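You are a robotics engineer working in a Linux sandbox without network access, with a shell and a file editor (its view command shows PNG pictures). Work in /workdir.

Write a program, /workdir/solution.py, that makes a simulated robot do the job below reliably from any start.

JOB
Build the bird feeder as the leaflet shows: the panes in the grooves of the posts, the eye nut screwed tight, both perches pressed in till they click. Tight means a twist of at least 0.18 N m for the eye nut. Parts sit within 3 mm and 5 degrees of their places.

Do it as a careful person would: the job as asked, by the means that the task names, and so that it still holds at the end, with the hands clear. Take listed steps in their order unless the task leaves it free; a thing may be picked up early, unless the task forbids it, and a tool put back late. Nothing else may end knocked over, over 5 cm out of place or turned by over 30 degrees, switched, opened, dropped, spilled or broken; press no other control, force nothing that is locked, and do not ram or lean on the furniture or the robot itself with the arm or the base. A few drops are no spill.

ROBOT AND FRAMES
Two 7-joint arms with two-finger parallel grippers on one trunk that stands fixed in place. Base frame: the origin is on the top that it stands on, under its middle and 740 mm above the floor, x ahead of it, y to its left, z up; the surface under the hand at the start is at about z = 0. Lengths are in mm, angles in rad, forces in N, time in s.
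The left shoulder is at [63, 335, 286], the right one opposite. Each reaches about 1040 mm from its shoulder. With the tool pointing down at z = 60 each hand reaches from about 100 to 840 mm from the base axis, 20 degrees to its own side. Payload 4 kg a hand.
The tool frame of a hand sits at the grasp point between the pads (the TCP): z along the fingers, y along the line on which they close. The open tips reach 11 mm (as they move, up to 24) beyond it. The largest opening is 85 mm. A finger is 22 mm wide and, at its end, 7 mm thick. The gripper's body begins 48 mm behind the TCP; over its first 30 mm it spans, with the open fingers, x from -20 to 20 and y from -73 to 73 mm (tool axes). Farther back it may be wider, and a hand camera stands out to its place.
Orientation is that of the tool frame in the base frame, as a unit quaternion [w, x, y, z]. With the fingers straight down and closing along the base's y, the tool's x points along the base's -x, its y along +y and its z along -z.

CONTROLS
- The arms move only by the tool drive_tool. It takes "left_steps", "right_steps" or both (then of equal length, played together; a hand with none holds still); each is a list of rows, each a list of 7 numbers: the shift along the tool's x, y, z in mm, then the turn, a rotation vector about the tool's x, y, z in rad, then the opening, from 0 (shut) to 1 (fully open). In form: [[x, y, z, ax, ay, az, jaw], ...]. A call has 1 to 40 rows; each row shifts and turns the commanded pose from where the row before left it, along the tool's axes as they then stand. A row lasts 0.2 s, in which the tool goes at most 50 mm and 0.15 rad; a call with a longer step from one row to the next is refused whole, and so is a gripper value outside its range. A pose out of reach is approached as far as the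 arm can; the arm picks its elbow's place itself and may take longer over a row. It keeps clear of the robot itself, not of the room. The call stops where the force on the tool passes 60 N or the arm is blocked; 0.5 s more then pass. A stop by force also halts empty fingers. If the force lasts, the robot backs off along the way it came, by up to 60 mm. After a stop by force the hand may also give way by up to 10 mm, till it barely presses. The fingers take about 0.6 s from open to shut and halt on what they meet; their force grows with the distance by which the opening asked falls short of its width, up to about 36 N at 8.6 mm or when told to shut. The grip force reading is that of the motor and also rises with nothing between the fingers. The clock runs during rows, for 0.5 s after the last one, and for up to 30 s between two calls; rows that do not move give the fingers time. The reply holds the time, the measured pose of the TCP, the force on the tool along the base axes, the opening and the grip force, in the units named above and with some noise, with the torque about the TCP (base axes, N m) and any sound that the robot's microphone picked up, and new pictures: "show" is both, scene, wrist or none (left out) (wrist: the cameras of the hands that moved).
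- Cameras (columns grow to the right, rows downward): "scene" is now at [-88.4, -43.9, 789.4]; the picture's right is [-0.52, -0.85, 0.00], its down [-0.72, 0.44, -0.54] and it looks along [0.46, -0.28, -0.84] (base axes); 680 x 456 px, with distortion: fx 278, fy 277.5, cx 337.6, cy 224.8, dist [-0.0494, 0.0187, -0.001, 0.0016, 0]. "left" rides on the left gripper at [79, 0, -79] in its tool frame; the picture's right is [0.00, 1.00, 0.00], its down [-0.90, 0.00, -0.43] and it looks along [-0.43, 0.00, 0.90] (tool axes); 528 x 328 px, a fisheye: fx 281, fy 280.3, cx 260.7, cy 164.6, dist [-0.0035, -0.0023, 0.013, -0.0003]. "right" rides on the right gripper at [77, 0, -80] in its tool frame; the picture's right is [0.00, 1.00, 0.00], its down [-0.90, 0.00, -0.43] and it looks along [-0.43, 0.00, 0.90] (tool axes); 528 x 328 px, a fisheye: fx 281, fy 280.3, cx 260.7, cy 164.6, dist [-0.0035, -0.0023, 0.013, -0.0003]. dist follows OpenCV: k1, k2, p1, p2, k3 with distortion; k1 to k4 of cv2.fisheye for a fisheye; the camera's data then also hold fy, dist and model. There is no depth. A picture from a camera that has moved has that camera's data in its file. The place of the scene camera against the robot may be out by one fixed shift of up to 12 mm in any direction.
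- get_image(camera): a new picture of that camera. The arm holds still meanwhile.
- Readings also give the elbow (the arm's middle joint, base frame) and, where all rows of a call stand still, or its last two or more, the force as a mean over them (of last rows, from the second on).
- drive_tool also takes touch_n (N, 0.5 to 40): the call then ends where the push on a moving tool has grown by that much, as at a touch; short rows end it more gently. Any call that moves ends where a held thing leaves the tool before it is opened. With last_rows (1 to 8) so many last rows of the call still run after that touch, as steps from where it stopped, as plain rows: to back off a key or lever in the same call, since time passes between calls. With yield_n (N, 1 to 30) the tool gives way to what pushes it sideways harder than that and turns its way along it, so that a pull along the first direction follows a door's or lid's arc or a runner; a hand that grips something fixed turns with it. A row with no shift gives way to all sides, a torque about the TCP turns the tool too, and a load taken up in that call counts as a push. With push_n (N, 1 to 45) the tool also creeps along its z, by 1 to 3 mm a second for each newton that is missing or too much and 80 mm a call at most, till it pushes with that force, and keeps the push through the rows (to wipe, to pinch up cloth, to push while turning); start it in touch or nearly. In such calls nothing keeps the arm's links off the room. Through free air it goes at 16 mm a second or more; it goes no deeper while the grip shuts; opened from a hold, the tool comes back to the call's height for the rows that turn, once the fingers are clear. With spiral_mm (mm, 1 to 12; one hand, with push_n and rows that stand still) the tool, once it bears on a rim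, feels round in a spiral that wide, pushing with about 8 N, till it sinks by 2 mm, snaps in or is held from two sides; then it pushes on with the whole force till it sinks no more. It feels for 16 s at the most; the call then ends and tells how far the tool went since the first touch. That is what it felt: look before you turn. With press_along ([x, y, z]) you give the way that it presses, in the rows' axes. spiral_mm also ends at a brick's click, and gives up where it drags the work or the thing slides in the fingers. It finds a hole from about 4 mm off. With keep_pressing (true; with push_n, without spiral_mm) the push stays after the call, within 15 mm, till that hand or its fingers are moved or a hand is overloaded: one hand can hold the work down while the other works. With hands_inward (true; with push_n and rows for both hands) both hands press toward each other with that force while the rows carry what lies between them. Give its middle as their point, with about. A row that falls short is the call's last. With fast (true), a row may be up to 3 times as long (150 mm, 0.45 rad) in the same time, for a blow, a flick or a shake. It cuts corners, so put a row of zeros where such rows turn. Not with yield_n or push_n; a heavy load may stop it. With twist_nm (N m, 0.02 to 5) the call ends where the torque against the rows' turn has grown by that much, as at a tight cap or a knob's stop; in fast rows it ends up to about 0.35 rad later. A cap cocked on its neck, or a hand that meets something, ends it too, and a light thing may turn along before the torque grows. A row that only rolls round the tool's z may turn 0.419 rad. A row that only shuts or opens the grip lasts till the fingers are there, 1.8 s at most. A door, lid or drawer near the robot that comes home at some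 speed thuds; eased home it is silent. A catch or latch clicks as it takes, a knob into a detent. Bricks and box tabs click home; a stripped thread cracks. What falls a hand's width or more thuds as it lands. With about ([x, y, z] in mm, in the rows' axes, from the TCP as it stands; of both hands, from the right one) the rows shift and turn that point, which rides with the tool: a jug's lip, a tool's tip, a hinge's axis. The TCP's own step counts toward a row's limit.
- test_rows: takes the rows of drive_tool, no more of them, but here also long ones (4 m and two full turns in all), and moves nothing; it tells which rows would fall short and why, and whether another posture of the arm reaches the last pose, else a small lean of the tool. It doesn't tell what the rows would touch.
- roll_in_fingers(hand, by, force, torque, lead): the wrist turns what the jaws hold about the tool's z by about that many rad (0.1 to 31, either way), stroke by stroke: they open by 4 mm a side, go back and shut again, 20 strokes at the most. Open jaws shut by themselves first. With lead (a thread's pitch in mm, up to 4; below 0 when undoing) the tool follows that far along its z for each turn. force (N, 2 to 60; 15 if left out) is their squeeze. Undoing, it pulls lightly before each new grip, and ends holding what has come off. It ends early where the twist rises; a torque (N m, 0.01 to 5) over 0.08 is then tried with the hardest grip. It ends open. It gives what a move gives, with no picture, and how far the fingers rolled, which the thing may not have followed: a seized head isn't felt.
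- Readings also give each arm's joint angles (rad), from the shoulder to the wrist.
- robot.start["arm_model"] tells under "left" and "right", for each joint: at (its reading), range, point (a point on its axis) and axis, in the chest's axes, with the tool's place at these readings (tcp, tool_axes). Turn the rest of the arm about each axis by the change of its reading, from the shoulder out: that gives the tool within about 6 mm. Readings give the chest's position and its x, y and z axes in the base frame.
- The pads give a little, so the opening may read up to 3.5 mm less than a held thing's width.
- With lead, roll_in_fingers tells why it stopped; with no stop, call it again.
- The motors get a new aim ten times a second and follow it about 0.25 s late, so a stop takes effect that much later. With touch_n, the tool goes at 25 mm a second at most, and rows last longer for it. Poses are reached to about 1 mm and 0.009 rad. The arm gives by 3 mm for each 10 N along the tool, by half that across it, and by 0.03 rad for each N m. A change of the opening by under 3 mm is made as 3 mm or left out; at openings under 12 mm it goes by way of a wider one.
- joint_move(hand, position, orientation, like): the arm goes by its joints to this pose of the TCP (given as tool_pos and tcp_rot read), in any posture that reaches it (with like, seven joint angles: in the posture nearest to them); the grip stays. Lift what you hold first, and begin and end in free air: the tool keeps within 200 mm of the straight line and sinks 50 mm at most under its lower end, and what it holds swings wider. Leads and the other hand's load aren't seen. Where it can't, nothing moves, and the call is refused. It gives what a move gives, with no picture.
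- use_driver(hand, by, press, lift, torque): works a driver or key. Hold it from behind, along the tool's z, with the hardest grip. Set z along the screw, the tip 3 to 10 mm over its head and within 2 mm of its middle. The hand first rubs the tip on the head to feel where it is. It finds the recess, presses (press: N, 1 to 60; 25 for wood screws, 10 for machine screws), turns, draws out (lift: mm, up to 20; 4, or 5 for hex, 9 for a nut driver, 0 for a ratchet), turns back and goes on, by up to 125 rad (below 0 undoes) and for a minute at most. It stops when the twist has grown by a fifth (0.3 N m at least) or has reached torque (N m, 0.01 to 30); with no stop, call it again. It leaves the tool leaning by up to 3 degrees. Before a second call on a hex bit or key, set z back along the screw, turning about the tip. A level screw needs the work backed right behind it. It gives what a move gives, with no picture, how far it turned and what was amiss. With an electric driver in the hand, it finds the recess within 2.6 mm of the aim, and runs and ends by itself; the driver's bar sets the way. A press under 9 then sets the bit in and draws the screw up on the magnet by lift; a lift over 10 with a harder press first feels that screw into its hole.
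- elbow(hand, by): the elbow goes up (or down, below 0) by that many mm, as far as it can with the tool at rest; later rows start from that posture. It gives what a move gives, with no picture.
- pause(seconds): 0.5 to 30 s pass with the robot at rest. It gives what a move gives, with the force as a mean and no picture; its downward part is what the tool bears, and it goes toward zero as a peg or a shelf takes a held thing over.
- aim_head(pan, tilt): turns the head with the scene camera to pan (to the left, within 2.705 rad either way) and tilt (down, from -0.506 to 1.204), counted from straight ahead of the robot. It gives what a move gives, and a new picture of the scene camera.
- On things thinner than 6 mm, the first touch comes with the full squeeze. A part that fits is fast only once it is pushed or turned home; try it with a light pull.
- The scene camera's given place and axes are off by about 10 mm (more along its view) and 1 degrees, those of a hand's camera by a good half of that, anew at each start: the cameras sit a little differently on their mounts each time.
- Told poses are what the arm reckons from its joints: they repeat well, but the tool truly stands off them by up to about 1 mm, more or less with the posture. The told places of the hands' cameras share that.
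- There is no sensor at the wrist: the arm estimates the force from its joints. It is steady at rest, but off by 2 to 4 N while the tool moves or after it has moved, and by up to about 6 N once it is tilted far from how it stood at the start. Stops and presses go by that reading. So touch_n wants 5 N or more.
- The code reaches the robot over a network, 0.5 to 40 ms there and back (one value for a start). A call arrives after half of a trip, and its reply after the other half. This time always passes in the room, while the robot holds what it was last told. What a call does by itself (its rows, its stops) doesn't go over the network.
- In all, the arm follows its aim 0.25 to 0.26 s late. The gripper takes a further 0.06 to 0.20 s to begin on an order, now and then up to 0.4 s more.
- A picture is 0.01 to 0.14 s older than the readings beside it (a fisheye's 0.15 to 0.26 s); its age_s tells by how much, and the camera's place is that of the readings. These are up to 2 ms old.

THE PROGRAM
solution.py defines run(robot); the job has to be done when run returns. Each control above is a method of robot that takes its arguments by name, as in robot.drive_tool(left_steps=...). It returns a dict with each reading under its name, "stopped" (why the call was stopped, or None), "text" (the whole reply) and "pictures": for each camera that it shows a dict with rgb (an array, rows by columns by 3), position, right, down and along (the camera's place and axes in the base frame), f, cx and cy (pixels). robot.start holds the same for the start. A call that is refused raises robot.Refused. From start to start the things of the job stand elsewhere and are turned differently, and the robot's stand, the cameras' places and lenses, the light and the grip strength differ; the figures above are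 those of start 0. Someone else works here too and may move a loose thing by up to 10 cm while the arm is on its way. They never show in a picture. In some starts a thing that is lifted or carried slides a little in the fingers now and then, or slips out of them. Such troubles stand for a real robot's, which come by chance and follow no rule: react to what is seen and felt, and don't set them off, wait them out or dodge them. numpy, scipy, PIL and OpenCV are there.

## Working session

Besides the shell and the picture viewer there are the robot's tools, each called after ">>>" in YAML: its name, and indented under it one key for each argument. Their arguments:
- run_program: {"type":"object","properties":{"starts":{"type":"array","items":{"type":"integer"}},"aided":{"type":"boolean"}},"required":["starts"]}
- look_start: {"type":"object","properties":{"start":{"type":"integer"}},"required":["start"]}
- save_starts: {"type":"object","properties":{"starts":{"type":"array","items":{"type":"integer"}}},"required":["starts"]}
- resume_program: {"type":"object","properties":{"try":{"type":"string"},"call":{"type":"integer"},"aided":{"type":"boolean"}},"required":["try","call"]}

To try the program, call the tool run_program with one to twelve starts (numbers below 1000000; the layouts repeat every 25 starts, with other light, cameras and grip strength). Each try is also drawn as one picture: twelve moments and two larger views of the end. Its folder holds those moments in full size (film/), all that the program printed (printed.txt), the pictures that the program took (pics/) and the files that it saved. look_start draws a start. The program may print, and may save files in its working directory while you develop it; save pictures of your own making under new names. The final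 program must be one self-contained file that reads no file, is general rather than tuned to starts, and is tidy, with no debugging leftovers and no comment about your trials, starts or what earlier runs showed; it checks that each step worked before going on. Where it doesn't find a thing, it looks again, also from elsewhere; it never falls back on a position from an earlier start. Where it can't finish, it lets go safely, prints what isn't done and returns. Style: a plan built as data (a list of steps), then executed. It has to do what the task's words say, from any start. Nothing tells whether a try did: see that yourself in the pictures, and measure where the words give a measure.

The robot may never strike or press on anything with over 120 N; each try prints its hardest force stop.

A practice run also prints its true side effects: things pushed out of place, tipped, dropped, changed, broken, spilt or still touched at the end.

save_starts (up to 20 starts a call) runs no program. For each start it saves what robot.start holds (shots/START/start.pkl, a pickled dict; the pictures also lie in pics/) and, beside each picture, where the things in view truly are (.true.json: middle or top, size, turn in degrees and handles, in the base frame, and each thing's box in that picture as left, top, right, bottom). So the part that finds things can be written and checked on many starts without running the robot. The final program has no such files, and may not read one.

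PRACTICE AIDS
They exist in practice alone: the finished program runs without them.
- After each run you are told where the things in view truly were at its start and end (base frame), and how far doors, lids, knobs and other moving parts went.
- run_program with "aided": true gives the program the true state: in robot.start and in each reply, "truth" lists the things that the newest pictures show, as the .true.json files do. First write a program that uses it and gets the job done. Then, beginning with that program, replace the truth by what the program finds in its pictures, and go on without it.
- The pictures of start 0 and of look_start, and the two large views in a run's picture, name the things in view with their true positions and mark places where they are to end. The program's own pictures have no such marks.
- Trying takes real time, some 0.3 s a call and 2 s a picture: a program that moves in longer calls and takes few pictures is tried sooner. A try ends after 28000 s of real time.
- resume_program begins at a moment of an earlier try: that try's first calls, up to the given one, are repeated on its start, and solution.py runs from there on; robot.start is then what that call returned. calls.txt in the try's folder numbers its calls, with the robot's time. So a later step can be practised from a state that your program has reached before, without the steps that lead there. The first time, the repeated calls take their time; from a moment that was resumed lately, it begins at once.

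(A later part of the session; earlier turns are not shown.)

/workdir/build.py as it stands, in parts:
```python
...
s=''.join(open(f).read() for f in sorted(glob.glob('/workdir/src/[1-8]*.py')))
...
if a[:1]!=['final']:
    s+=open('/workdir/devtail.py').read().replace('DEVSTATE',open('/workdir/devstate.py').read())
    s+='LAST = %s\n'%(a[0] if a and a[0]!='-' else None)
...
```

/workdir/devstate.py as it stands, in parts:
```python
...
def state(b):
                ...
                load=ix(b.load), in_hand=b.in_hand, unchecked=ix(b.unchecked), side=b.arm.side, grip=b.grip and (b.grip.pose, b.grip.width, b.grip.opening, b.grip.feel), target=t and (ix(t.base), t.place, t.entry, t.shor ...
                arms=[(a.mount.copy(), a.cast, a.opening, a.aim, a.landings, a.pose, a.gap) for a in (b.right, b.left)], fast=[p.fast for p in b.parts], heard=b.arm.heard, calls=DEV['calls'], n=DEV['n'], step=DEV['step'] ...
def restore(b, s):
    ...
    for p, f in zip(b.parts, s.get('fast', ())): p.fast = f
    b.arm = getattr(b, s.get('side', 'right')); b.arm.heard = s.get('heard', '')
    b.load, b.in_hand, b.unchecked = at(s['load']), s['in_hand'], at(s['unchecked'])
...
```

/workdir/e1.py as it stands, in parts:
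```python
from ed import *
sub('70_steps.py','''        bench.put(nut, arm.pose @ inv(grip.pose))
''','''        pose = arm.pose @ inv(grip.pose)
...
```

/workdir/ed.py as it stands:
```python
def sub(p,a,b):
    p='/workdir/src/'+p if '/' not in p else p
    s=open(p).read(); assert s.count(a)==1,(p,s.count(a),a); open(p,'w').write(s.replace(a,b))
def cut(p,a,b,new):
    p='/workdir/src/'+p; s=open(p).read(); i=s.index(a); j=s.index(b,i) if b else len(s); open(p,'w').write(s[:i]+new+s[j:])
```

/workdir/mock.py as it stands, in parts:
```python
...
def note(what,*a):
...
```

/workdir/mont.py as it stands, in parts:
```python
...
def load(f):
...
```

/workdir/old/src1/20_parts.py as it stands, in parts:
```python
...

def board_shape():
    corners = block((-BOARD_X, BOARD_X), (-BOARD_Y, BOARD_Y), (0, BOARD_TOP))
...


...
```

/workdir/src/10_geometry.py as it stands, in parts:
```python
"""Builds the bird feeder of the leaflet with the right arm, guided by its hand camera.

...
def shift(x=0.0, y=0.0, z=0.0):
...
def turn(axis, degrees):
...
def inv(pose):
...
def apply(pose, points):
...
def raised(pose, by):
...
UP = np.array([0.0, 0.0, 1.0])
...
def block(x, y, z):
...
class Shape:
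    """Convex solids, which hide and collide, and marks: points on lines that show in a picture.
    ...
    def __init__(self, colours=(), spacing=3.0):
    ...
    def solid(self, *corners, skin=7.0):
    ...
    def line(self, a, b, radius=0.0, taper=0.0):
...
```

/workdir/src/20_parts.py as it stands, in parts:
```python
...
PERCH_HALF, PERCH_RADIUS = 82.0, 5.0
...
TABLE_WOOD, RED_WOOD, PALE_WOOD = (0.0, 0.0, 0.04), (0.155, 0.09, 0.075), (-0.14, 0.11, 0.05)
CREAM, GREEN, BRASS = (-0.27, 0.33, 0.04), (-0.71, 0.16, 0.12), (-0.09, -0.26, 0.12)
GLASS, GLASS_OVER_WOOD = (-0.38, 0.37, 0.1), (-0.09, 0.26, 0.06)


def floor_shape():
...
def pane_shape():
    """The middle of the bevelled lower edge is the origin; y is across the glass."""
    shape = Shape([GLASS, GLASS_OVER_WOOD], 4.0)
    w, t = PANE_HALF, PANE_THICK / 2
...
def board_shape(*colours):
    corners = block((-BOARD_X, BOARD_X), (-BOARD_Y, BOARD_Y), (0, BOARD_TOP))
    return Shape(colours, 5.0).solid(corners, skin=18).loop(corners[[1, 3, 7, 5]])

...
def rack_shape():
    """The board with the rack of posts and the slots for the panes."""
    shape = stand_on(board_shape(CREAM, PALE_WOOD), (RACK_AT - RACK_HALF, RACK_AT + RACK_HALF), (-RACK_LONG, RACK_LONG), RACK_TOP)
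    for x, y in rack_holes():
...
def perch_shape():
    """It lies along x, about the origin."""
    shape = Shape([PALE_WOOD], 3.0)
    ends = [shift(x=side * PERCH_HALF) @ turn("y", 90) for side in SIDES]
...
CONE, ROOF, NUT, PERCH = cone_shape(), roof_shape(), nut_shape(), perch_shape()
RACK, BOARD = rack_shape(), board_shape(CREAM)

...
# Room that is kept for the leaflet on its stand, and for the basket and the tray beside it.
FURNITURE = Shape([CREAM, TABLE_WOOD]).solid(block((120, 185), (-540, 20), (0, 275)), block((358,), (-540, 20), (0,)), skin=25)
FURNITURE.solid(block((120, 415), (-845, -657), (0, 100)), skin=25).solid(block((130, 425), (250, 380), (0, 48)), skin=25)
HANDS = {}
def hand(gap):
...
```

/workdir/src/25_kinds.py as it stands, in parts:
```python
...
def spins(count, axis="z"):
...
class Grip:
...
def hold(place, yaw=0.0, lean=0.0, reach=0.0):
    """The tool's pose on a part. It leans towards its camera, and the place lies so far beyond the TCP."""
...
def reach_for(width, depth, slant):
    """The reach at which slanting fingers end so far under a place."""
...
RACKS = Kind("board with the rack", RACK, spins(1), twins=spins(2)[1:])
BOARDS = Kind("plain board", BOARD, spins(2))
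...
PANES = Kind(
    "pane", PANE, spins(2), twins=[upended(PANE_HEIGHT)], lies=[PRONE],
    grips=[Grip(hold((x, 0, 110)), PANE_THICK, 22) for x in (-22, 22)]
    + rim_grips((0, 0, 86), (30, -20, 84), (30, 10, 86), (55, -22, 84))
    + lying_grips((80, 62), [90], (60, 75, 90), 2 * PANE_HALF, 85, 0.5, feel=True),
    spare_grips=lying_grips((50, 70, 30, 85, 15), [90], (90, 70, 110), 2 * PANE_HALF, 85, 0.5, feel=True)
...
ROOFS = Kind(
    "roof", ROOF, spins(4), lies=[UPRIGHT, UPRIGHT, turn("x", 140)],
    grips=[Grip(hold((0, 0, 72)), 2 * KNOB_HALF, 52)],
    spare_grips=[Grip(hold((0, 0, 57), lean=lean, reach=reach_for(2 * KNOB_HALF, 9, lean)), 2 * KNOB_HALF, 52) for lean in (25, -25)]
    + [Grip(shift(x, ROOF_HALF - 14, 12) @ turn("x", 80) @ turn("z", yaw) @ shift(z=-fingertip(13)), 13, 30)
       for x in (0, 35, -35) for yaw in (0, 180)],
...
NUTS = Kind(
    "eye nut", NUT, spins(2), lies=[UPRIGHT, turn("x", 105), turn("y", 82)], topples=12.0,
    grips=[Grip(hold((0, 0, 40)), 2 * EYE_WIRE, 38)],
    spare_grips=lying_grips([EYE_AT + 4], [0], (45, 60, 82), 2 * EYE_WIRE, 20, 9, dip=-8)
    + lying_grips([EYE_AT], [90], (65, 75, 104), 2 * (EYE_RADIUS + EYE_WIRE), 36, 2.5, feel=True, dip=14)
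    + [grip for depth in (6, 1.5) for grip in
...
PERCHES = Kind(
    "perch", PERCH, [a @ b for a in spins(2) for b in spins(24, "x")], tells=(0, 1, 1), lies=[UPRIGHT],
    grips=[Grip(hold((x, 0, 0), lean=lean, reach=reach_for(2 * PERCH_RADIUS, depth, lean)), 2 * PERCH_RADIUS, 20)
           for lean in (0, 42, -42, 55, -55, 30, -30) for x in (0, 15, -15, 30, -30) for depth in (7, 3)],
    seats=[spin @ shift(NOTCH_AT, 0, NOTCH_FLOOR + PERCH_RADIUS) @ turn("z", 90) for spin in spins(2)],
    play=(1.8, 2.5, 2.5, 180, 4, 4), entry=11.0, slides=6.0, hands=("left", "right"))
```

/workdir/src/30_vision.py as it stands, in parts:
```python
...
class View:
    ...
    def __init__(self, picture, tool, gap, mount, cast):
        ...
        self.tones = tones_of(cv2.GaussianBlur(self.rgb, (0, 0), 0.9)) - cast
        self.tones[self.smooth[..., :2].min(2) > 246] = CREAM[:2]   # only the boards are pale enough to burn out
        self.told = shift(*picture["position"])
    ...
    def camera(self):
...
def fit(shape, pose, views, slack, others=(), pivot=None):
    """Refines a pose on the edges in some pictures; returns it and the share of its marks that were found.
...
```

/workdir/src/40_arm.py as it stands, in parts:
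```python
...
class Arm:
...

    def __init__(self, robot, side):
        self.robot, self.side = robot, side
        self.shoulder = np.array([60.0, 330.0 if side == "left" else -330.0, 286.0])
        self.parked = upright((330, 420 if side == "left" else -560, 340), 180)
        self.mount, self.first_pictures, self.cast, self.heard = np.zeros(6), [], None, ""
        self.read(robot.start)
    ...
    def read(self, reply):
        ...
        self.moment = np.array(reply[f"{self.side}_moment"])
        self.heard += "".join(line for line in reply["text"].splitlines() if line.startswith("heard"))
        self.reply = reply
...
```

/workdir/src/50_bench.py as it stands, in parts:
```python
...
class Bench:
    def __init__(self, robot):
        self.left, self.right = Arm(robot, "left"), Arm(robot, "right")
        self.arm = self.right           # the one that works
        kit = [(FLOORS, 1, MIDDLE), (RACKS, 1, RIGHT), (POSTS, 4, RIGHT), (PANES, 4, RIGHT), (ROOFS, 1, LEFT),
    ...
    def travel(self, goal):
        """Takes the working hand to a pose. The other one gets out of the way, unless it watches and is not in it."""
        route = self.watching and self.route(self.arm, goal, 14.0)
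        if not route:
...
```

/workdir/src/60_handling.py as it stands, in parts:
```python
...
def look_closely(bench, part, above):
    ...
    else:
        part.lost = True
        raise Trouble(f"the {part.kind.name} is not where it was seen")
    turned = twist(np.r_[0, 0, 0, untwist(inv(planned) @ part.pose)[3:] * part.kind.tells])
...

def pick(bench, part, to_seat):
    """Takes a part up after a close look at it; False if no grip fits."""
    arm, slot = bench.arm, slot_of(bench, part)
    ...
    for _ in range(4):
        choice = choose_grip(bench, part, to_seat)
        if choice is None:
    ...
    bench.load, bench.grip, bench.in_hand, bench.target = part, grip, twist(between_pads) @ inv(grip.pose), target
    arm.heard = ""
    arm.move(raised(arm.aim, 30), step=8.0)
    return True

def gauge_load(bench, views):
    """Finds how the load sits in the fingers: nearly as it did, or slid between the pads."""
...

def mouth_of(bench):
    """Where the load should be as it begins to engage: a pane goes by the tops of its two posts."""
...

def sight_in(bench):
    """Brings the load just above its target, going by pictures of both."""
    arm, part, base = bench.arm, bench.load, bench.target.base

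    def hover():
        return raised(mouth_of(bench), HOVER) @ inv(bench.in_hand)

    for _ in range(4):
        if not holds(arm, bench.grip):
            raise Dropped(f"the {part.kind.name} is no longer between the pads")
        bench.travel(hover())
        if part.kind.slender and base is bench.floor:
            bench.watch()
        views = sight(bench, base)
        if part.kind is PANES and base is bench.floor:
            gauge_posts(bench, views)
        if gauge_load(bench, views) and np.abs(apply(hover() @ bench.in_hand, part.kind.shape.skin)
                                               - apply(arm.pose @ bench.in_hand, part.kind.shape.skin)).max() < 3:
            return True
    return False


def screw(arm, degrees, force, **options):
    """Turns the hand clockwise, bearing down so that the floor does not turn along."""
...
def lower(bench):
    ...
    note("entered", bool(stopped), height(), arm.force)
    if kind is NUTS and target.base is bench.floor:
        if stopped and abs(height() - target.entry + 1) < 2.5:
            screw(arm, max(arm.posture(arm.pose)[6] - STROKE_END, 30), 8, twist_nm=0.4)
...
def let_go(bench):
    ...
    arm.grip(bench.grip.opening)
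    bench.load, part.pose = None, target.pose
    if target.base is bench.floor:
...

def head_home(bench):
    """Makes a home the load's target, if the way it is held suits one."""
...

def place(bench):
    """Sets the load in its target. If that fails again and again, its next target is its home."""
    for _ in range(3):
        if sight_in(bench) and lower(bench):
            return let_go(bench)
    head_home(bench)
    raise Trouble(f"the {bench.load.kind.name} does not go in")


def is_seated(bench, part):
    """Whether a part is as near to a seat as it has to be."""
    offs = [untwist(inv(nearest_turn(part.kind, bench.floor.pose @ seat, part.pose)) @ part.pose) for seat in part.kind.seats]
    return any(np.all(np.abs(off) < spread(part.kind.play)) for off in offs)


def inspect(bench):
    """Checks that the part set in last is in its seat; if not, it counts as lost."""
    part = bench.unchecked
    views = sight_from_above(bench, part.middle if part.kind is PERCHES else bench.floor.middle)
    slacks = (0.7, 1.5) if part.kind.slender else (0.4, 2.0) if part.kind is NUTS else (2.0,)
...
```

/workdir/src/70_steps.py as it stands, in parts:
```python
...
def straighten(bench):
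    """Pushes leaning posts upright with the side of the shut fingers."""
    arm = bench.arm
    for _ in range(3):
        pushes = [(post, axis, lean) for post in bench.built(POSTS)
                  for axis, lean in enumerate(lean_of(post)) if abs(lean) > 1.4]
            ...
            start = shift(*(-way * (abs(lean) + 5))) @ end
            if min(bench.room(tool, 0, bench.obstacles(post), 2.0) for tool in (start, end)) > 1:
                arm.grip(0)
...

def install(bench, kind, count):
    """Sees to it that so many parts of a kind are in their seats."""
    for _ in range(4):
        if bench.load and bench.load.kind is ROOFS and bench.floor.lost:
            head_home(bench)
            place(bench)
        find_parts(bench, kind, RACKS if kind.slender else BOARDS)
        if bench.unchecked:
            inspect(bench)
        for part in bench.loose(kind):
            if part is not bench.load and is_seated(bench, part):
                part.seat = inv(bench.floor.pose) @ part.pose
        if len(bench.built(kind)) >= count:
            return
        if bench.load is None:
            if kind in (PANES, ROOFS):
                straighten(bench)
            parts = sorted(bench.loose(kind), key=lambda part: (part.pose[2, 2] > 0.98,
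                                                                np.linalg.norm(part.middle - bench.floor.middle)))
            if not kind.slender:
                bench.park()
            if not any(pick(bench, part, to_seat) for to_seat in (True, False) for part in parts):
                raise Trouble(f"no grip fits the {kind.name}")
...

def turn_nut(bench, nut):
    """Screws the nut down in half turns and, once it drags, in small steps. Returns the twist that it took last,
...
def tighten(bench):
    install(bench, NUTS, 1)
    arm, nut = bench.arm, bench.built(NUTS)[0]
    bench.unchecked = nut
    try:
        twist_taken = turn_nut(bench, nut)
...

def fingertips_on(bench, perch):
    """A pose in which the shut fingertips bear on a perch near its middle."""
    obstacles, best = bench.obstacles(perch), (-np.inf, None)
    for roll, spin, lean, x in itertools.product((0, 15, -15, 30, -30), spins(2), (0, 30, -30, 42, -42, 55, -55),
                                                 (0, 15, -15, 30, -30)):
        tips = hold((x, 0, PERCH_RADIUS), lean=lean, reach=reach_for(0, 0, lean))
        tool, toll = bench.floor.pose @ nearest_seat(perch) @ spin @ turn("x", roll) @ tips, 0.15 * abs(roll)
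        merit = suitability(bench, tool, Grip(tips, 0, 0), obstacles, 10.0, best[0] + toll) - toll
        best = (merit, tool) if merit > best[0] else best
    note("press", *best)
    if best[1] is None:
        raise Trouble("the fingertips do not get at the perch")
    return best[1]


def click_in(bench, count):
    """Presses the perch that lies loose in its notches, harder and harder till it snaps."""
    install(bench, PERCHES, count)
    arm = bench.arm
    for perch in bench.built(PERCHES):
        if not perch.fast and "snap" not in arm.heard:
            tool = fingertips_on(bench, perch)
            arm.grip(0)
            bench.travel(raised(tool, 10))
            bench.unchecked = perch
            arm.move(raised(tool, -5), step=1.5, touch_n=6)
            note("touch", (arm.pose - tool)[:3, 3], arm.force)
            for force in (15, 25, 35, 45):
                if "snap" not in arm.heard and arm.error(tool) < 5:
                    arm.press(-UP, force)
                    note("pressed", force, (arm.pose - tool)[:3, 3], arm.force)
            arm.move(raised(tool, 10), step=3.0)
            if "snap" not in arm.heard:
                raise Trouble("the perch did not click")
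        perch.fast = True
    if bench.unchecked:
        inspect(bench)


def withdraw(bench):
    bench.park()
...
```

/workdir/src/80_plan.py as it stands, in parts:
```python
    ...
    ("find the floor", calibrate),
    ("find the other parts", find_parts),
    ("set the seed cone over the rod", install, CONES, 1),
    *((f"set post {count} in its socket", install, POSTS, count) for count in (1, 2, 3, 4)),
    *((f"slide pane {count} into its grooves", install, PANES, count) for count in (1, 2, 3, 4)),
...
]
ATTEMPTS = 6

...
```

View /workdir/v/a.png

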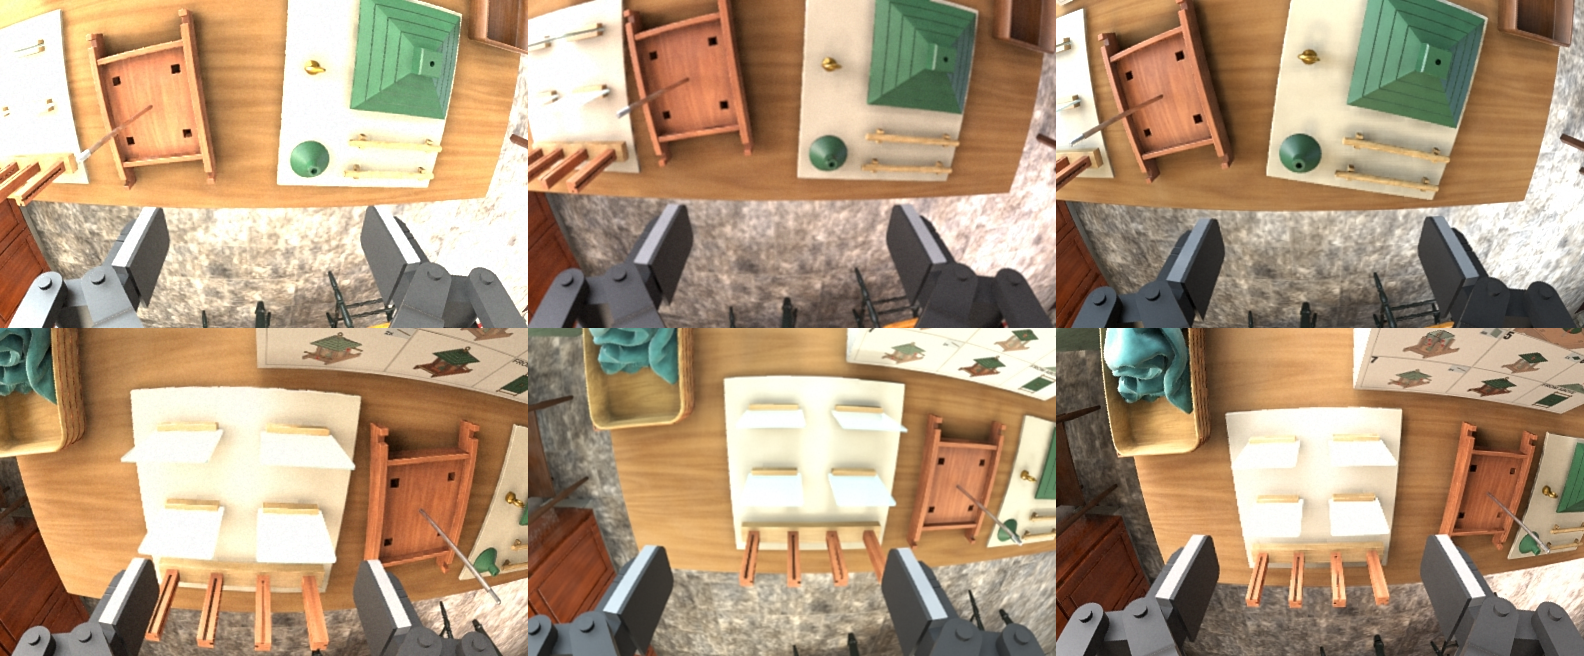

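```bash
cd /workdir && cat > /tmp/e.py <<'E'
import sys; sys.path.insert(0,'/workdir')
from ed import *
sub('10_geometry.py','"""Builds the bird feeder of the leaflet with the right arm, guided by its hand camera.','"""Builds the bird feeder of the leaflet, guided by the hand cameras and by touch.')
sub('20_parts.py','GLASS, GLASS_OVER_WOOD = (-0.38, 0.37, 0.1), (-0.09, 0.26, 0.06)\n','GLASS, GLASS_OVER_WOOD = (-0.38, 0.37, 0.1), (-0.09, 0.26, 0.06)\nBURNT_OUT = (-1.0, 1.0, 0.04)       # stands for any pale thing in too much light\n')
sub('20_parts.py','Shape([GLASS, GLASS_OVER_WOOD], 4.0)','Shape([GLASS, GLASS_OVER_WOOD, BURNT_OUT], 4.0)')
sub('20_parts.py','Shape([PALE_WOOD], 3.0)','Shape([PALE_WOOD, BURNT_OUT], 3.0)')
sub('20_parts.py','return Shape(colours, 5.0)','return Shape([CREAM, BURNT_OUT, *colours], 5.0)')
sub('20_parts.py','board_shape(CREAM, PALE_WOOD)','board_shape(PALE_WOOD)')
sub('20_parts.py','board_shape(CREAM)','board_shape()')
sub('20_parts.py','Shape([CREAM, TABLE_WOOD]).solid(block((120, 185), (-540, 20), (0, 275)), block((358,), (-540, 20), (0,)), skin=25)\n','Shape([CREAM, BURNT_OUT, TABLE_WOOD])\nFURNITURE.solid(block((120, 185), (-540, 20), (0, 275)), block((358,), (-540, 20), (0,)), skin=25)\n')
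sub('30_vision.py','self.tones[self.smooth[..., :2].min(2) > 246] = CREAM[:2]   # only the boards are pale enough to burn out','self.tones[np.all(self.smooth[..., :2] > (247, 232), axis=2)] = BURNT_OUT[:2]')
# sounds shared by both arms
sub('40_arm.py','''    def __init__(self, robot, side):
        self.robot, self.side = robot, side''','''    def __init__(self, robot, side, sounds):
        self.robot, self.side, self.sounds = robot, side, sounds''')
sub('40_arm.py','self.mount, self.first_pictures, self.cast, self.heard = np.zeros(6), [], None, ""','self.mount, self.first_pictures, self.cast = np.zeros(6), [], None')
sub('40_arm.py','''self.heard += "".join(line for line in reply["text"].splitlines() if line.startswith("heard"))''','''self.sounds += [line for line in reply["text"].splitlines() if line.startswith("heard")]''')
sub('50_bench.py','''        self.left, self.right = Arm(robot, "left"), Arm(robot, "right")
''','''        self.sounds = []                # since a part was last taken up
        self.left, self.right = Arm(robot, "left", self.sounds), Arm(robot, "right", self.sounds)
''')
sub('60_handling.py','''def pick(bench, part, to_seat):
    """Takes a part up after a close look at it; False if no grip fits."""''','''def pick(bench, part, goals):
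    """Takes a part up for one of its goals, after a close look at it; False if no grip fits."""''')
sub('60_handling.py','choice = choose_grip(bench, part, to_seat)','choice = choose_grip(bench, part, goals(bench, part))')
sub('60_handling.py','''        part.lost = True
        raise Trouble(f"the fingers missed''','''        part.lost, part.misses = True, (*part.misses, grip)
        raise Trouble(f"the fingers missed''')
sub('60_handling.py','''    arm.heard = ""
''','''    part.misses = ()
    bench.sounds.clear()
''')
cut('60_handling.py','def gauge_load','def mouth_of','''def take(bench, kind):
    """Takes up a loose part for its seat or, if no grip allows that, for a place from which it can be taken afresh."""
    parts = sorted(bench.loose(kind), key=lambda part: (part.pose[2, 2] < 0.98, np.linalg.norm(part.middle - bench.floor.middle)))
    for goals, part, side in itertools.product((seats, homes, lay_bys, turnabouts), parts, kind.hands):
        bench.arm = getattr(bench, side)
        if pick(bench, part, goals):
            return
    raise Trouble(f"no grip fits the {kind.name}")


def retarget(bench, *goals):
    """Gives the load the first of some goals that suits the way in which it is held now."""
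    grip = Grip(inv(bench.in_hand), bench.grip.width, bench.grip.opening)
    targets = (best_target(bench, bench.load, grip, each(bench, bench.load))[1] for each in goals)
    bench.target = next(filter(None, targets), bench.target)


def gauge_load(bench, views):
    """Finds how the load sits in the fingers: nearly as it did, or slid and swung between the pads."""
    arm, part, shape = bench.arm, bench.load, bench.load.kind.shape
    others, pads = bench.things(part) + [(hand(arm.gap), arm.pose)], arm.pose @ shift(z=15)
    found = [fit(shape, part.pose, views, (0.8, 0.6, 0.8, 0.4, 0.7, 0.4), others, pads)]
    for sunk, swung in itertools.product((0, 9, 18), (0, 11, -11, 22, -22)):
        start = raised(pads, -sunk) @ turn("y", swung) @ inv(pads) @ part.pose
        found.append(fit(shape, start, views, (6, 0.6, 6, 0.4, 6, 0.4), others, pads))
    merits = [support(shape, pose, views, others) - 0.2 * apart(part.kind, pose, part.pose) - (number > 0)
              for number, (pose, _) in enumerate(found)]
    pose, share = found[np.argmax(merits)]
    note("held", part, pose, share, views, merits[0], max(merits[1:]), np.argmax(merits))
    if share >= FAINT:
        slid, bench.in_hand = apart(part.kind, pose, part.pose) > 4, inv(arm.pose) @ pose
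        if slid:
            retarget(bench, lambda *_: [bench.target], seats, homes, lay_bys, turnabouts)
    return share >= FAINT


''')
cut('60_handling.py','def sight_in','def screw','''def sight_in(bench):
    """Brings the load just above its target, going by pictures of both. A slender one comes in higher, as it may hang low."""
    arm, part = bench.arm, bench.load
    skin, height = part.kind.shape.skin, HOVER + 10 * part.kind.slender
    for _ in range(5):
        if not holds(arm, bench.grip):
            raise Dropped(f"the {part.kind.name} is no longer between the pads")
        base = bench.target.base
        bench.travel(raised(mouth_of(bench), height) @ inv(bench.in_hand))
        if part.kind.slender and base is bench.floor:
            bench.watch()
        views = sight(bench, base) if base else [arm.picture()]
        if part.kind is PANES and base is bench.floor:
            gauge_posts(bench, views)
        if gauge_load(bench, views):
            if np.abs(apply(raised(mouth_of(bench), height), skin) - apply(arm.pose @ bench.in_hand, skin)).max() < 3:
                return True
    return False


''')
sub('60_handling.py','''    if kind is NUTS and target.base is bench.floor:
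        if stopped and''','''    if target.base is None:
        return True
    if kind is NUTS and target.base is bench.floor:
        if stopped and''')
sub('60_handling.py','bench.load, part.pose = None, target.pose','bench.load, part.pose, part.lost = None, target.pose, target.base is None')
cut('60_handling.py','def head_home','def is_seated','''def place(bench):
    """Sets the load in its target. If that fails again and again, it is to be set down and taken afresh."""
    for _ in range(3):
        if sight_in(bench) and lower(bench):
            return let_go(bench)
    retarget(bench, homes, lay_bys)
    raise Trouble(f"the {bench.load.kind.name} does not go in")


def put_back(bench):
    retarget(bench, homes, lay_bys, turnabouts)
    place(bench)


''')
sub('60_handling.py','''    part = bench.unchecked
''','''    part, bench.arm = bench.unchecked, bench.right
''')
sub('70_steps.py','''    arm = bench.arm
    for _ in range(3):
        pushes''','''    arm = bench.arm = bench.right
    for _ in range(3):
        pushes''')
sub('70_steps.py','bench.obstacles(post)','bench.fixtures(post)')
cut('70_steps.py','def install','def turn_nut','''def install(bench, kind, count):
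    """Sees to it that so many parts of a kind are in their seats."""
    for _ in range(7):
        if bench.load and bench.floor.lost and not bench.load.kind.slender:
            put_back(bench)
        find_parts(bench, kind, RACKS if kind.slender else BOARDS)
        if bench.unchecked:
            inspect(bench)
        for part in bench.loose(kind):
            if part is not bench.load and is_seated(bench, part):
                part.seat = inv(bench.floor.pose) @ part.pose
        if len(bench.built(kind)) >= count:
            return
        if bench.load is None:
            if kind in (PANES, ROOFS):
                straighten(bench)
            take(bench, kind)
        place(bench)
    raise Trouble(f"the {kind.name} is not in yet")


''')
sub('70_steps.py','''    arm, nut = bench.arm, bench.built(NUTS)[0]
    bench.unchecked = nut
''','''    arm = bench.arm = bench.right
    nut = bench.unchecked = bench.built(NUTS)[0]
''')
cut('70_steps.py','def fingertips_on',None,'''def fingertips_on(bench, perch):
    """Picks a hand, and a pose in which its shut fingertips bear on a perch near its middle."""
    obstacles, best = bench.fixtures(perch), (-np.inf, None)
    for bench.arm in (bench.left, bench.right):
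        for roll, spin, lean, x in itertools.product((0, 15, -15, 30, -30), spins(2), (0, 30, -30, 42, -42, 55, -55),
                                                     (0, 15, -15, 30, -30)):
            tips = hold((x, 0, PERCH_RADIUS), lean=lean, reach=reach_for(0, 0, lean))
            tool, toll = bench.floor.pose @ nearest_seat(perch) @ spin @ turn("x", roll) @ tips, 0.15 * abs(roll)
            merit = suitability(bench, tool, Grip(tips, 0, 0), obstacles, 10.0, best[0] + toll) - toll
            best = (merit, tool) if merit > best[0] else best
        note("press", bench.arm.side, *best)
        if best[1] is not None:
            return best[1]
    raise Trouble("the fingertips do not get at the perch")


def snapped(bench):
    return any("snap" in sound for sound in bench.sounds)


def click_in(bench, count):
    """Presses the perch that lies loose in its notches, harder and harder till it snaps."""
    install(bench, PERCHES, count)
    for perch in bench.built(PERCHES):
        if not perch.fast and not snapped(bench):
            tool, arm = fingertips_on(bench, perch), bench.arm
            arm.grip(0)
            bench.travel(raised(tool, 10))
            bench.unchecked = perch
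            arm.move(raised(tool, -5), step=1.5, touch_n=6)
            note("touch", (arm.pose - tool)[:3, 3], arm.force)
            for force in (15, 25, 35, 45):
                if not snapped(bench) and arm.error(tool) < 5:
                    arm.press(-UP, force)
                    note("pressed", force, (arm.pose - tool)[:3, 3], arm.force)
            arm.move(raised(tool, 10), step=3.0)
            if not snapped(bench):
                raise Trouble("the perch did not click")
        perch.fast = True
    if bench.unchecked:
        inspect(bench)


def withdraw(bench):
    for bench.arm in (bench.other(bench.arm), bench.arm):
        bench.park()


def empty_hand(bench):
    """Puts the load back or, failing that, down on whatever is under it."""
    arm = bench.arm
    if bench.load:
        try:
            put_back(bench)
        except Trouble:
            arm.move(raised(arm.aim, -arm.aim[2, 3]), step=5.0, touch_n=6)
            arm.grip(bench.grip.opening)
            bench.load = None
''')
sub('80_plan.py','''    ("find the other parts", find_parts),
''','''    ("find the other parts", find_parts),
    ("learn where the left hand's camera sits", calibrate_left),
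''')
sub('80_plan.py','ATTEMPTS = 6','ATTEMPTS = 10')
sub('/workdir/devstate.py','heard=b.arm.heard','sounds=list(b.sounds)')
sub('/workdir/devstate.py',"b.arm.heard = s.get('heard', '')","b.sounds[:] = s.get('sounds', [])")
E
python3 /tmp/e.py && python3 build.py && OMP_NUM_THREADS=1 python3 mock.py 3 4
```

```text
3 r0 r0 r1 r0 r0 r0 r0 r0 r0 r0 r0 l35 l35 14s
4 r0 r0 r1 r0 r0 r0 r0 r0 r0 r0 r0 l18 l46 13s
```

```bash
cd /workdir && python3 - <<'E'
from ed import *
sub('50_bench.py','route = self.watching and self.route(self.arm, goal, 14.0)','route = self.watching and goal[1, 3] < self.floor.pose[1, 3] + 120 and self.route(self.arm, goal, 14.0)')
E
python3 build.py; grep -n "pane" runs/020_start4/log.txt | tail -12 | cut -c1-200
```

```text
145:   seen pane v[64, 65] 0.82 moved [-0.01 -0.64  0.66] [0.5 0.  0.2] -> [ 555.98 -214.69   30.41] [  0.6   0.  106.3]
148:STEP 10 slide pane 3 into its grooves after call 201 t 405.7 cpu 36
156:   held pane v[67, 68] 0.90 moved [ 0.21 -0.15  0.03] [-0.1  0.1 -0.2] -> [ 466.88 -240.3   147.59] [  0.1  -0.2 -74.3] 19.7 19.9
161:   seen pane v[69, 70] 0.83 moved [ 0.01 -0.11  0.47] [ 0.1 -0.  -0.4] -> [ 466.98 -240.57   30.5 ] [  0.1   0.  -74.3]
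164:STEP 11 slide pane 4 into its grooves after call 220 t 442.9 cpu 38
167:!! slide pane 4 into its grooves: no grip fits the pane
170:!! slide pane 4 into its grooves: no grip fits the pane
173:!! slide pane 4 into its grooves: no grip fits the pane
176:!! slide pane 4 into its grooves: no grip fits the pane
179:!! slide pane 4 into its grooves: no grip fits the pane
182:!! slide pane 4 into its grooves: no grip fits the pane
183:!! GAVE UP at 11 slide pane 4 into its grooves
```

>>> run_program:
  starts: [1,7]
  aided: true

```text
start 1: the program ran to its end; ended at 667 s after 385 calls; force stops 0; side effects: none; picture: runs/022_start1/film.png
truly, at the start (base frame, mm): bird feeder floor middle [543.0, -229.0, 101.0], turned 95.0 degrees; seed cone middle [637.0, -48.0, 28.0], turned 87.0 degrees; grooved post middle [635.0, -613.0, 76.0], turned 90.0 degrees; feeder pane middle [432.0, -453.0, 58.0], turned 90.0 degrees; grooved post middle [635.0, -548.0, 76.0], turned 90.0 degrees; feeder pane middle [432.0, -577.0, 58.0], turned 90.0 degrees; grooved post middle [635.0, -483.0, 76.0], turned 180.0 degrees; feeder pane middle [532.0, -453.0, 58.0], turned 90.0 degrees; grooved post middle [635.0, -418.0, 76.0], turned 0.0 degrees; feeder pane middle [532.0, -577.0, 58.0], turned 90.0 degrees; feeder roof middle [480.0, 90.0, 42.0], turned 87.0 degrees; eye nut middle [502.0, -51.0, 27.0], turned 87.0 degrees; round perch middle [610.0, 88.0, 21.0], turned 87.0 degrees; round perch middle [660.0, 85.0, 21.0], turned 87.0 degrees; leaflet middle [255.0, -225.0, 133.0], turned 89.0 degrees; cream parts board middle [537.0, 47.0, 11.0], turned 87.0 degrees
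truly, at the end (base frame, mm): bird feeder floor middle [544.0, -231.0, 101.0], turned 93.0 degrees; seed cone middle [544.0, -231.0, 38.0], turned 177.0 degrees; grooved post middle [501.0, -280.0, 68.0], turned 4.0 degrees; feeder pane middle [431.0, -452.0, 58.0], turned 89.0 degrees; grooved post middle [593.0, -274.0, 68.0], turned 92.0 degrees; feeder pane middle [434.0, -577.0, 58.0], turned 90.0 degrees; grooved post middle [587.0, -183.0, 68.0], turned -178.0 degrees; feeder pane middle [541.0, -185.0, 80.0], turned -176.0 degrees; grooved post middle [496.0, -188.0, 68.0], turned -87.0 degrees; feeder pane middle [534.0, -577.0, 58.0], turned 90.0 degrees; feeder roof middle [480.0, 90.0, 42.0], turned 87.0 degrees; eye nut middle [502.0, -51.0, 27.0], turned 87.0 degrees; round perch middle [610.0, 88.0, 21.0], turned 87.0 degrees; round perch middle [660.0, 85.0, 21.0], turned 87.0 degrees; scrap tray middle [280.0, 315.0, 23.0], turned 90.0 degrees; teal t-shirt middle [264.0, -746.0, 44.0], its own corners (two of the hem, then the upper outer ends) [[257.0, -748.0, 33.0], [251.0, -743.0, 7.0], [325.0, -756.0, 6.0], [181.0, -777.0, 6.0]], the middle of its top edge [262.0, -804.0, 7.0], 15% lying open
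The left hand's camera does not make out the floor.
slide pane 2 into its grooves: the pane does not go in
slide pane 2 into its grooves: the pane does not go in
slide pane 2 into its grooves: the pane does not go in
slide pane 2 into its grooves: the pane does not go in
slide pane 2 into its grooves: the pane does not go in
slide pane 2 into its grooves: the pane does not go in
slide pane 2 into its grooves: the pane does not go in
slide pane 2 into its grooves: the pane does not go in
slide pane 2 into its grooves: the pane does not go in
slide pane 2 into its grooves: the pane does not go in
GAVE UP at 10 slide pane 2 into its grooves

start 7: the program ran to its end; ended at 711 s after 337 calls; force stops 5, the hardest at 78 N; side effects: none; picture: runs/022_start7/film.png
truly, at the start (base frame, mm): bird feeder floor middle [549.0, -228.0, 101.0], turned 95.0 degrees; seed cone middle [636.0, -3.0, 28.0], turned 87.0 degrees; grooved post middle [635.0, -613.0, 76.0], turned 90.0 degrees; feeder pane middle [432.0, -453.0, 58.0], turned 90.0 degrees; grooved post middle [635.0, -548.0, 76.0], turned 90.0 degrees; feeder pane middle [432.0, -577.0, 58.0], turned 90.0 degrees; grooved post middle [635.0, -482.0, 76.0], turned 180.0 degrees; feeder pane middle [532.0, -453.0, 58.0], turned 90.0 degrees; grooved post middle [635.0, -418.0, 76.0], turned 0.0 degrees; feeder pane middle [532.0, -577.0, 58.0], turned 90.0 degrees; feeder roof middle [478.0, 135.0, 42.0], turned 87.0 degrees; eye nut middle [501.0, -7.0, 27.0], turned 87.0 degrees; round perch middle [609.0, 134.0, 21.0], turned 87.0 degrees; round perch middle [659.0, 131.0, 21.0], turned 87.0 degrees; cream parts board middle [530.0, -515.0, 13.0], turned 90.0 degrees; teal t-shirt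 middle [264.0, -745.0, 44.0], its own corners (two of the hem, then the upper outer ends) [[257.0, -748.0, 33.0], [251.0, -743.0, 7.0], [325.0, -756.0, 6.0], [181.0, -777.0, 6.0]], the middle of its top edge [262.0, -804.0, 7.0], 15% lying open
truly, at the end (base frame, mm): bird feeder floor middle [738.0, 160.0, 96.0], turned 109.0 degrees; grooved post middle [688.0, 133.0, 141.0], turned -15.0 degrees; feeder pane middle [777.0, 130.0, 89.0], turned -68.0 degrees; grooved post middle [776.0, 110.0, 133.0], turned 109.0 degrees; feeder pane middle [736.0, 134.0, 138.0], turned 165.0 degrees; feeder pane middle [730.0, 147.0, 48.0], turned 165.0 degrees; grooved post middle [682.0, 146.0, 51.0], turned -68.0 degrees; feeder pane middle [689.0, 152.0, 97.0], turned 115.0 degrees; feeder roof middle [754.0, 217.0, 104.0], turned 115.0 degrees; eye nut middle [768.0, 268.0, 110.0], turned -8.0 degrees; round perch middle [614.0, 131.0, 88.0], turned 101.0 degrees; round perch middle [677.0, 240.0, 21.0], turned 109.0 degrees; scrap tray middle [280.0, 315.0, 23.0], turned 90.0 degrees; teal t-shirt middle [264.0, -745.0, 44.0], its own corners (two of the hem, then the upper outer ends) [[257.0, -748.0, 33.0], [251.0, -743.0, 7.0], [325.0, -756.0, 6.0], [181.0, -777.0, 6.0]], the middle of its top edge [262.0, -804.0, 7.0], 15% lying open; splint basket middle [270.0, -752.0, 28.0], turned 90.0 degrees; cream parts board middle [530.0, -515.0, 13.0], turned 90.0 degrees
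The left hand's camera does not make out the floor.
The eye nut took a twist of 0.38 N m.
lay perch 1 in its notches: the floor is not where it was
lay perch 1 in its notches: the left hand did not get where it was sent (None)
lay perch 1 in its notches: the left hand did not get where it was sent (stopped in row 3 (left hand): the force on the tool passed its limit at 76 N (the readings are from after the stop); the commanded pose is now the measured one)
lay perch 1 in its notches: the left hand did not get where it was sent (None)
lay perch 1 in its notches: the left hand did not get where it was sent (stopped in row 2 (left hand): the force on the tool passed its limit at 78 N (the readings are from after the stop); the commanded pose is now the measured one)
lay perch 1 in its notches: the left hand did not get where it was sent (None)
lay perch 1 in its notches: the left hand did not get where it was sent (stopped in row 2 (left hand): the force on the tool passed its limit at 75 N (the readings are from after the stop); the commanded pose is now the measured one)
lay perch 1 in its notches: the left hand did not get where it was sent (None)
lay perch 1 in its notches: the left hand did not get where it was sent (stopped in row 2 (left hand): the force on the tool passed its limit at 73 N (the readings are from after the stop); the commanded pose is now the measured one)
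lay perch 1 in its notches: the left hand did not get where it was sent (None)
GAVE UP at 16 lay perch 1 in its notches
```

```bash
cd /workdir && sed -n '/^STEP 3/,/^STEP 4/p' runs/022_start7/log.txt | cut -c1-220; sed -n '/^STEP 16/,$p' runs/022_start7/log.txt | head -32 | cut -c1-330; grep -n "side" runs/022_start7/log.txt | head -30 | cut -c1-80
```

```text
STEP 3 learn where the left hand's camera sits after call 35 t 82.2 cpu 20
   seen floor v[17] 0.93 moved [-0.04 -0.04 -0.05] [-0.1 -0.  -0. ] -> [ 548.28 -228.21   -0.05] [-0.1  0.   5.5]
   seen floor v[18] 0.93 moved [-0.02 -0.03 -0.1 ] [ 0. -0. -0.] -> [ 548.26 -228.24   -0.15] [-0.   0.   5.5]
!! The left hand's camera does not make out the floor.
STEP 4 set the seed cone over the rod after call 38 t 95.4 cpu 21
STEP 16 lay perch 1 in its notches after call 303 t 650.5 cpu 43
   grip 3.0 left 4.88 0 [608.15 135.88  40.14] [180.    0.3 -92.6] [ 429.19 -240.68   42.21] [-150.    -0.   -83.9] 0.0
   seen perch v[53] 0.88 moved [-6.01  1.04  0.05] [ 0.  -0.1  0.3] -> [606.83 130.    22.37] [-0.  -0.4 87.7]
   grip 3.0 left 4.88 0 [606.83 129.89  40.17] [-180.     0.4  -92.3] [ 429.19 -240.68   42.21] [-150.    -0.   -83.9] 0.0
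   seen perch v[54] 0.92 moved [-3.1   0.22 -0.14] [0.  0.8 0. ] -> [606.48 126.92  22.21] [-0.   0.5 87.7]
   gripped 10.0 [-0.44 -0.09 -0.4 ]
   seen floor v[55] 0.84 moved [-0.63 -3.44 -1.71] [ 0.  -0.2 -0.7] -> [ 545.15 -231.85   -1.96] [ 0.  -0.2  5.4]
   held perch v[55] 0.96 moved [2.8  1.96 1.22] [ 0.  -2.7  0.1] -> [ 435.13 -237.2    53.83] [-30.1  -2.3  97.7] 6.3 6.4 1.0
   seen floor v[56] 0.81 moved [-0.34 -0.08  0.14] [ 0. -0. -0.] -> [ 544.82 -231.96   -1.82] [ 0.1 -0.2  5.4]
   held perch v[56] 0.90 moved [0.03 0.16 0.12] [ 0.  -0.   0.2] -> [ 437.34 -242.19   51.09] [-30.2   0.1  95.5] 7.2 5.8 0.0
   entered False 4.11 [-0.3 -0.4 -1.1]
      [320 t681] heard: snap
   lowered 2.71 [-3.8  6.2 15.4]
   seen floor v[57] 0.48 moved [ 8.81 -0.46  1.78] [ 0.   0.3 -0.6] -> [ 553.62 -231.6    -0.02] [0.1 0.1 4.7]
!! lay perch 1 in its notches: the floor is not where it was
      [324 t695] heard: pop
!! lay perch 1 in its notches: the left hand did not get where it was sent (None)
      [325 t696] stops so far: 1, the hardest at 76 N | stopped in row 3 (left hand): the force on the tool passed its limit at 76 N (the readings are from after the stop); the commanded pose is now the measured one
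!! lay perch 1 in its notches: the left hand did not get where it was sent (stopped in row 3 (left hand): the force on the tool passed its limit at 76 N (the readings are from after the stop); the commanded pose is now the measured one)
      [326 t697] stops so far: 1, the hardest at 76 N
!! lay perch 1 in its notches: the left hand did not get where it was sent (None)
      [327 t698] stops so far: 2, the hardest at 78 N | stopped in row 2 (left hand): the force on the tool passed its limit at 78 N (the readings are from after the stop); the commanded pose is now the measured one
!! lay perch 1 in its notches: the left hand did not get where it was sent (stopped in row 2 (left hand): the force on the tool passed its limit at 78 N (the readings are from after the stop); the commanded pose is now the measured one)
      [328 t700] stops so far: 2, the hardest at 78 N
!! lay perch 1 in its notches: the left hand did not get where it was sent (None)
      [329 t700] stops so far: 3, the hardest at 78 N | stopped in row 2 (left hand): the force on the tool passed its limit at 75 N (the readings are from after the stop); the commanded pose is now the measured one
!! lay perch 1 in its notches: the left hand did not get where it was sent (stopped in row 2 (left hand): the force on the tool passed its limit at 75 N (the readings are from after the stop); the commanded pose is now the measured one)
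      [330 t702] stops so far: 3, the hardest at 78 N
!! lay perch 1 in its notches: the left hand did not get where it was sent (None)
      [331 t703] stops so far: 4, the hardest at 78 N | stopped in row 2 (left hand): the force on the tool passed its limit at 73 N (the readings are from after the stop); the commanded pose is now the measured one
!! lay perch 1 in its notches: the left hand did not get where it was sent (stopped in row 2 (left hand): the force on the tool passed its limit at 73 N (the readings are from after the stop); the commanded pose is now the measured one)
      [332 t704] stops so far: 4, the hardest at 78 N
1:STEP 0 move the left hand aside after call 0 t 0 cpu 0
```

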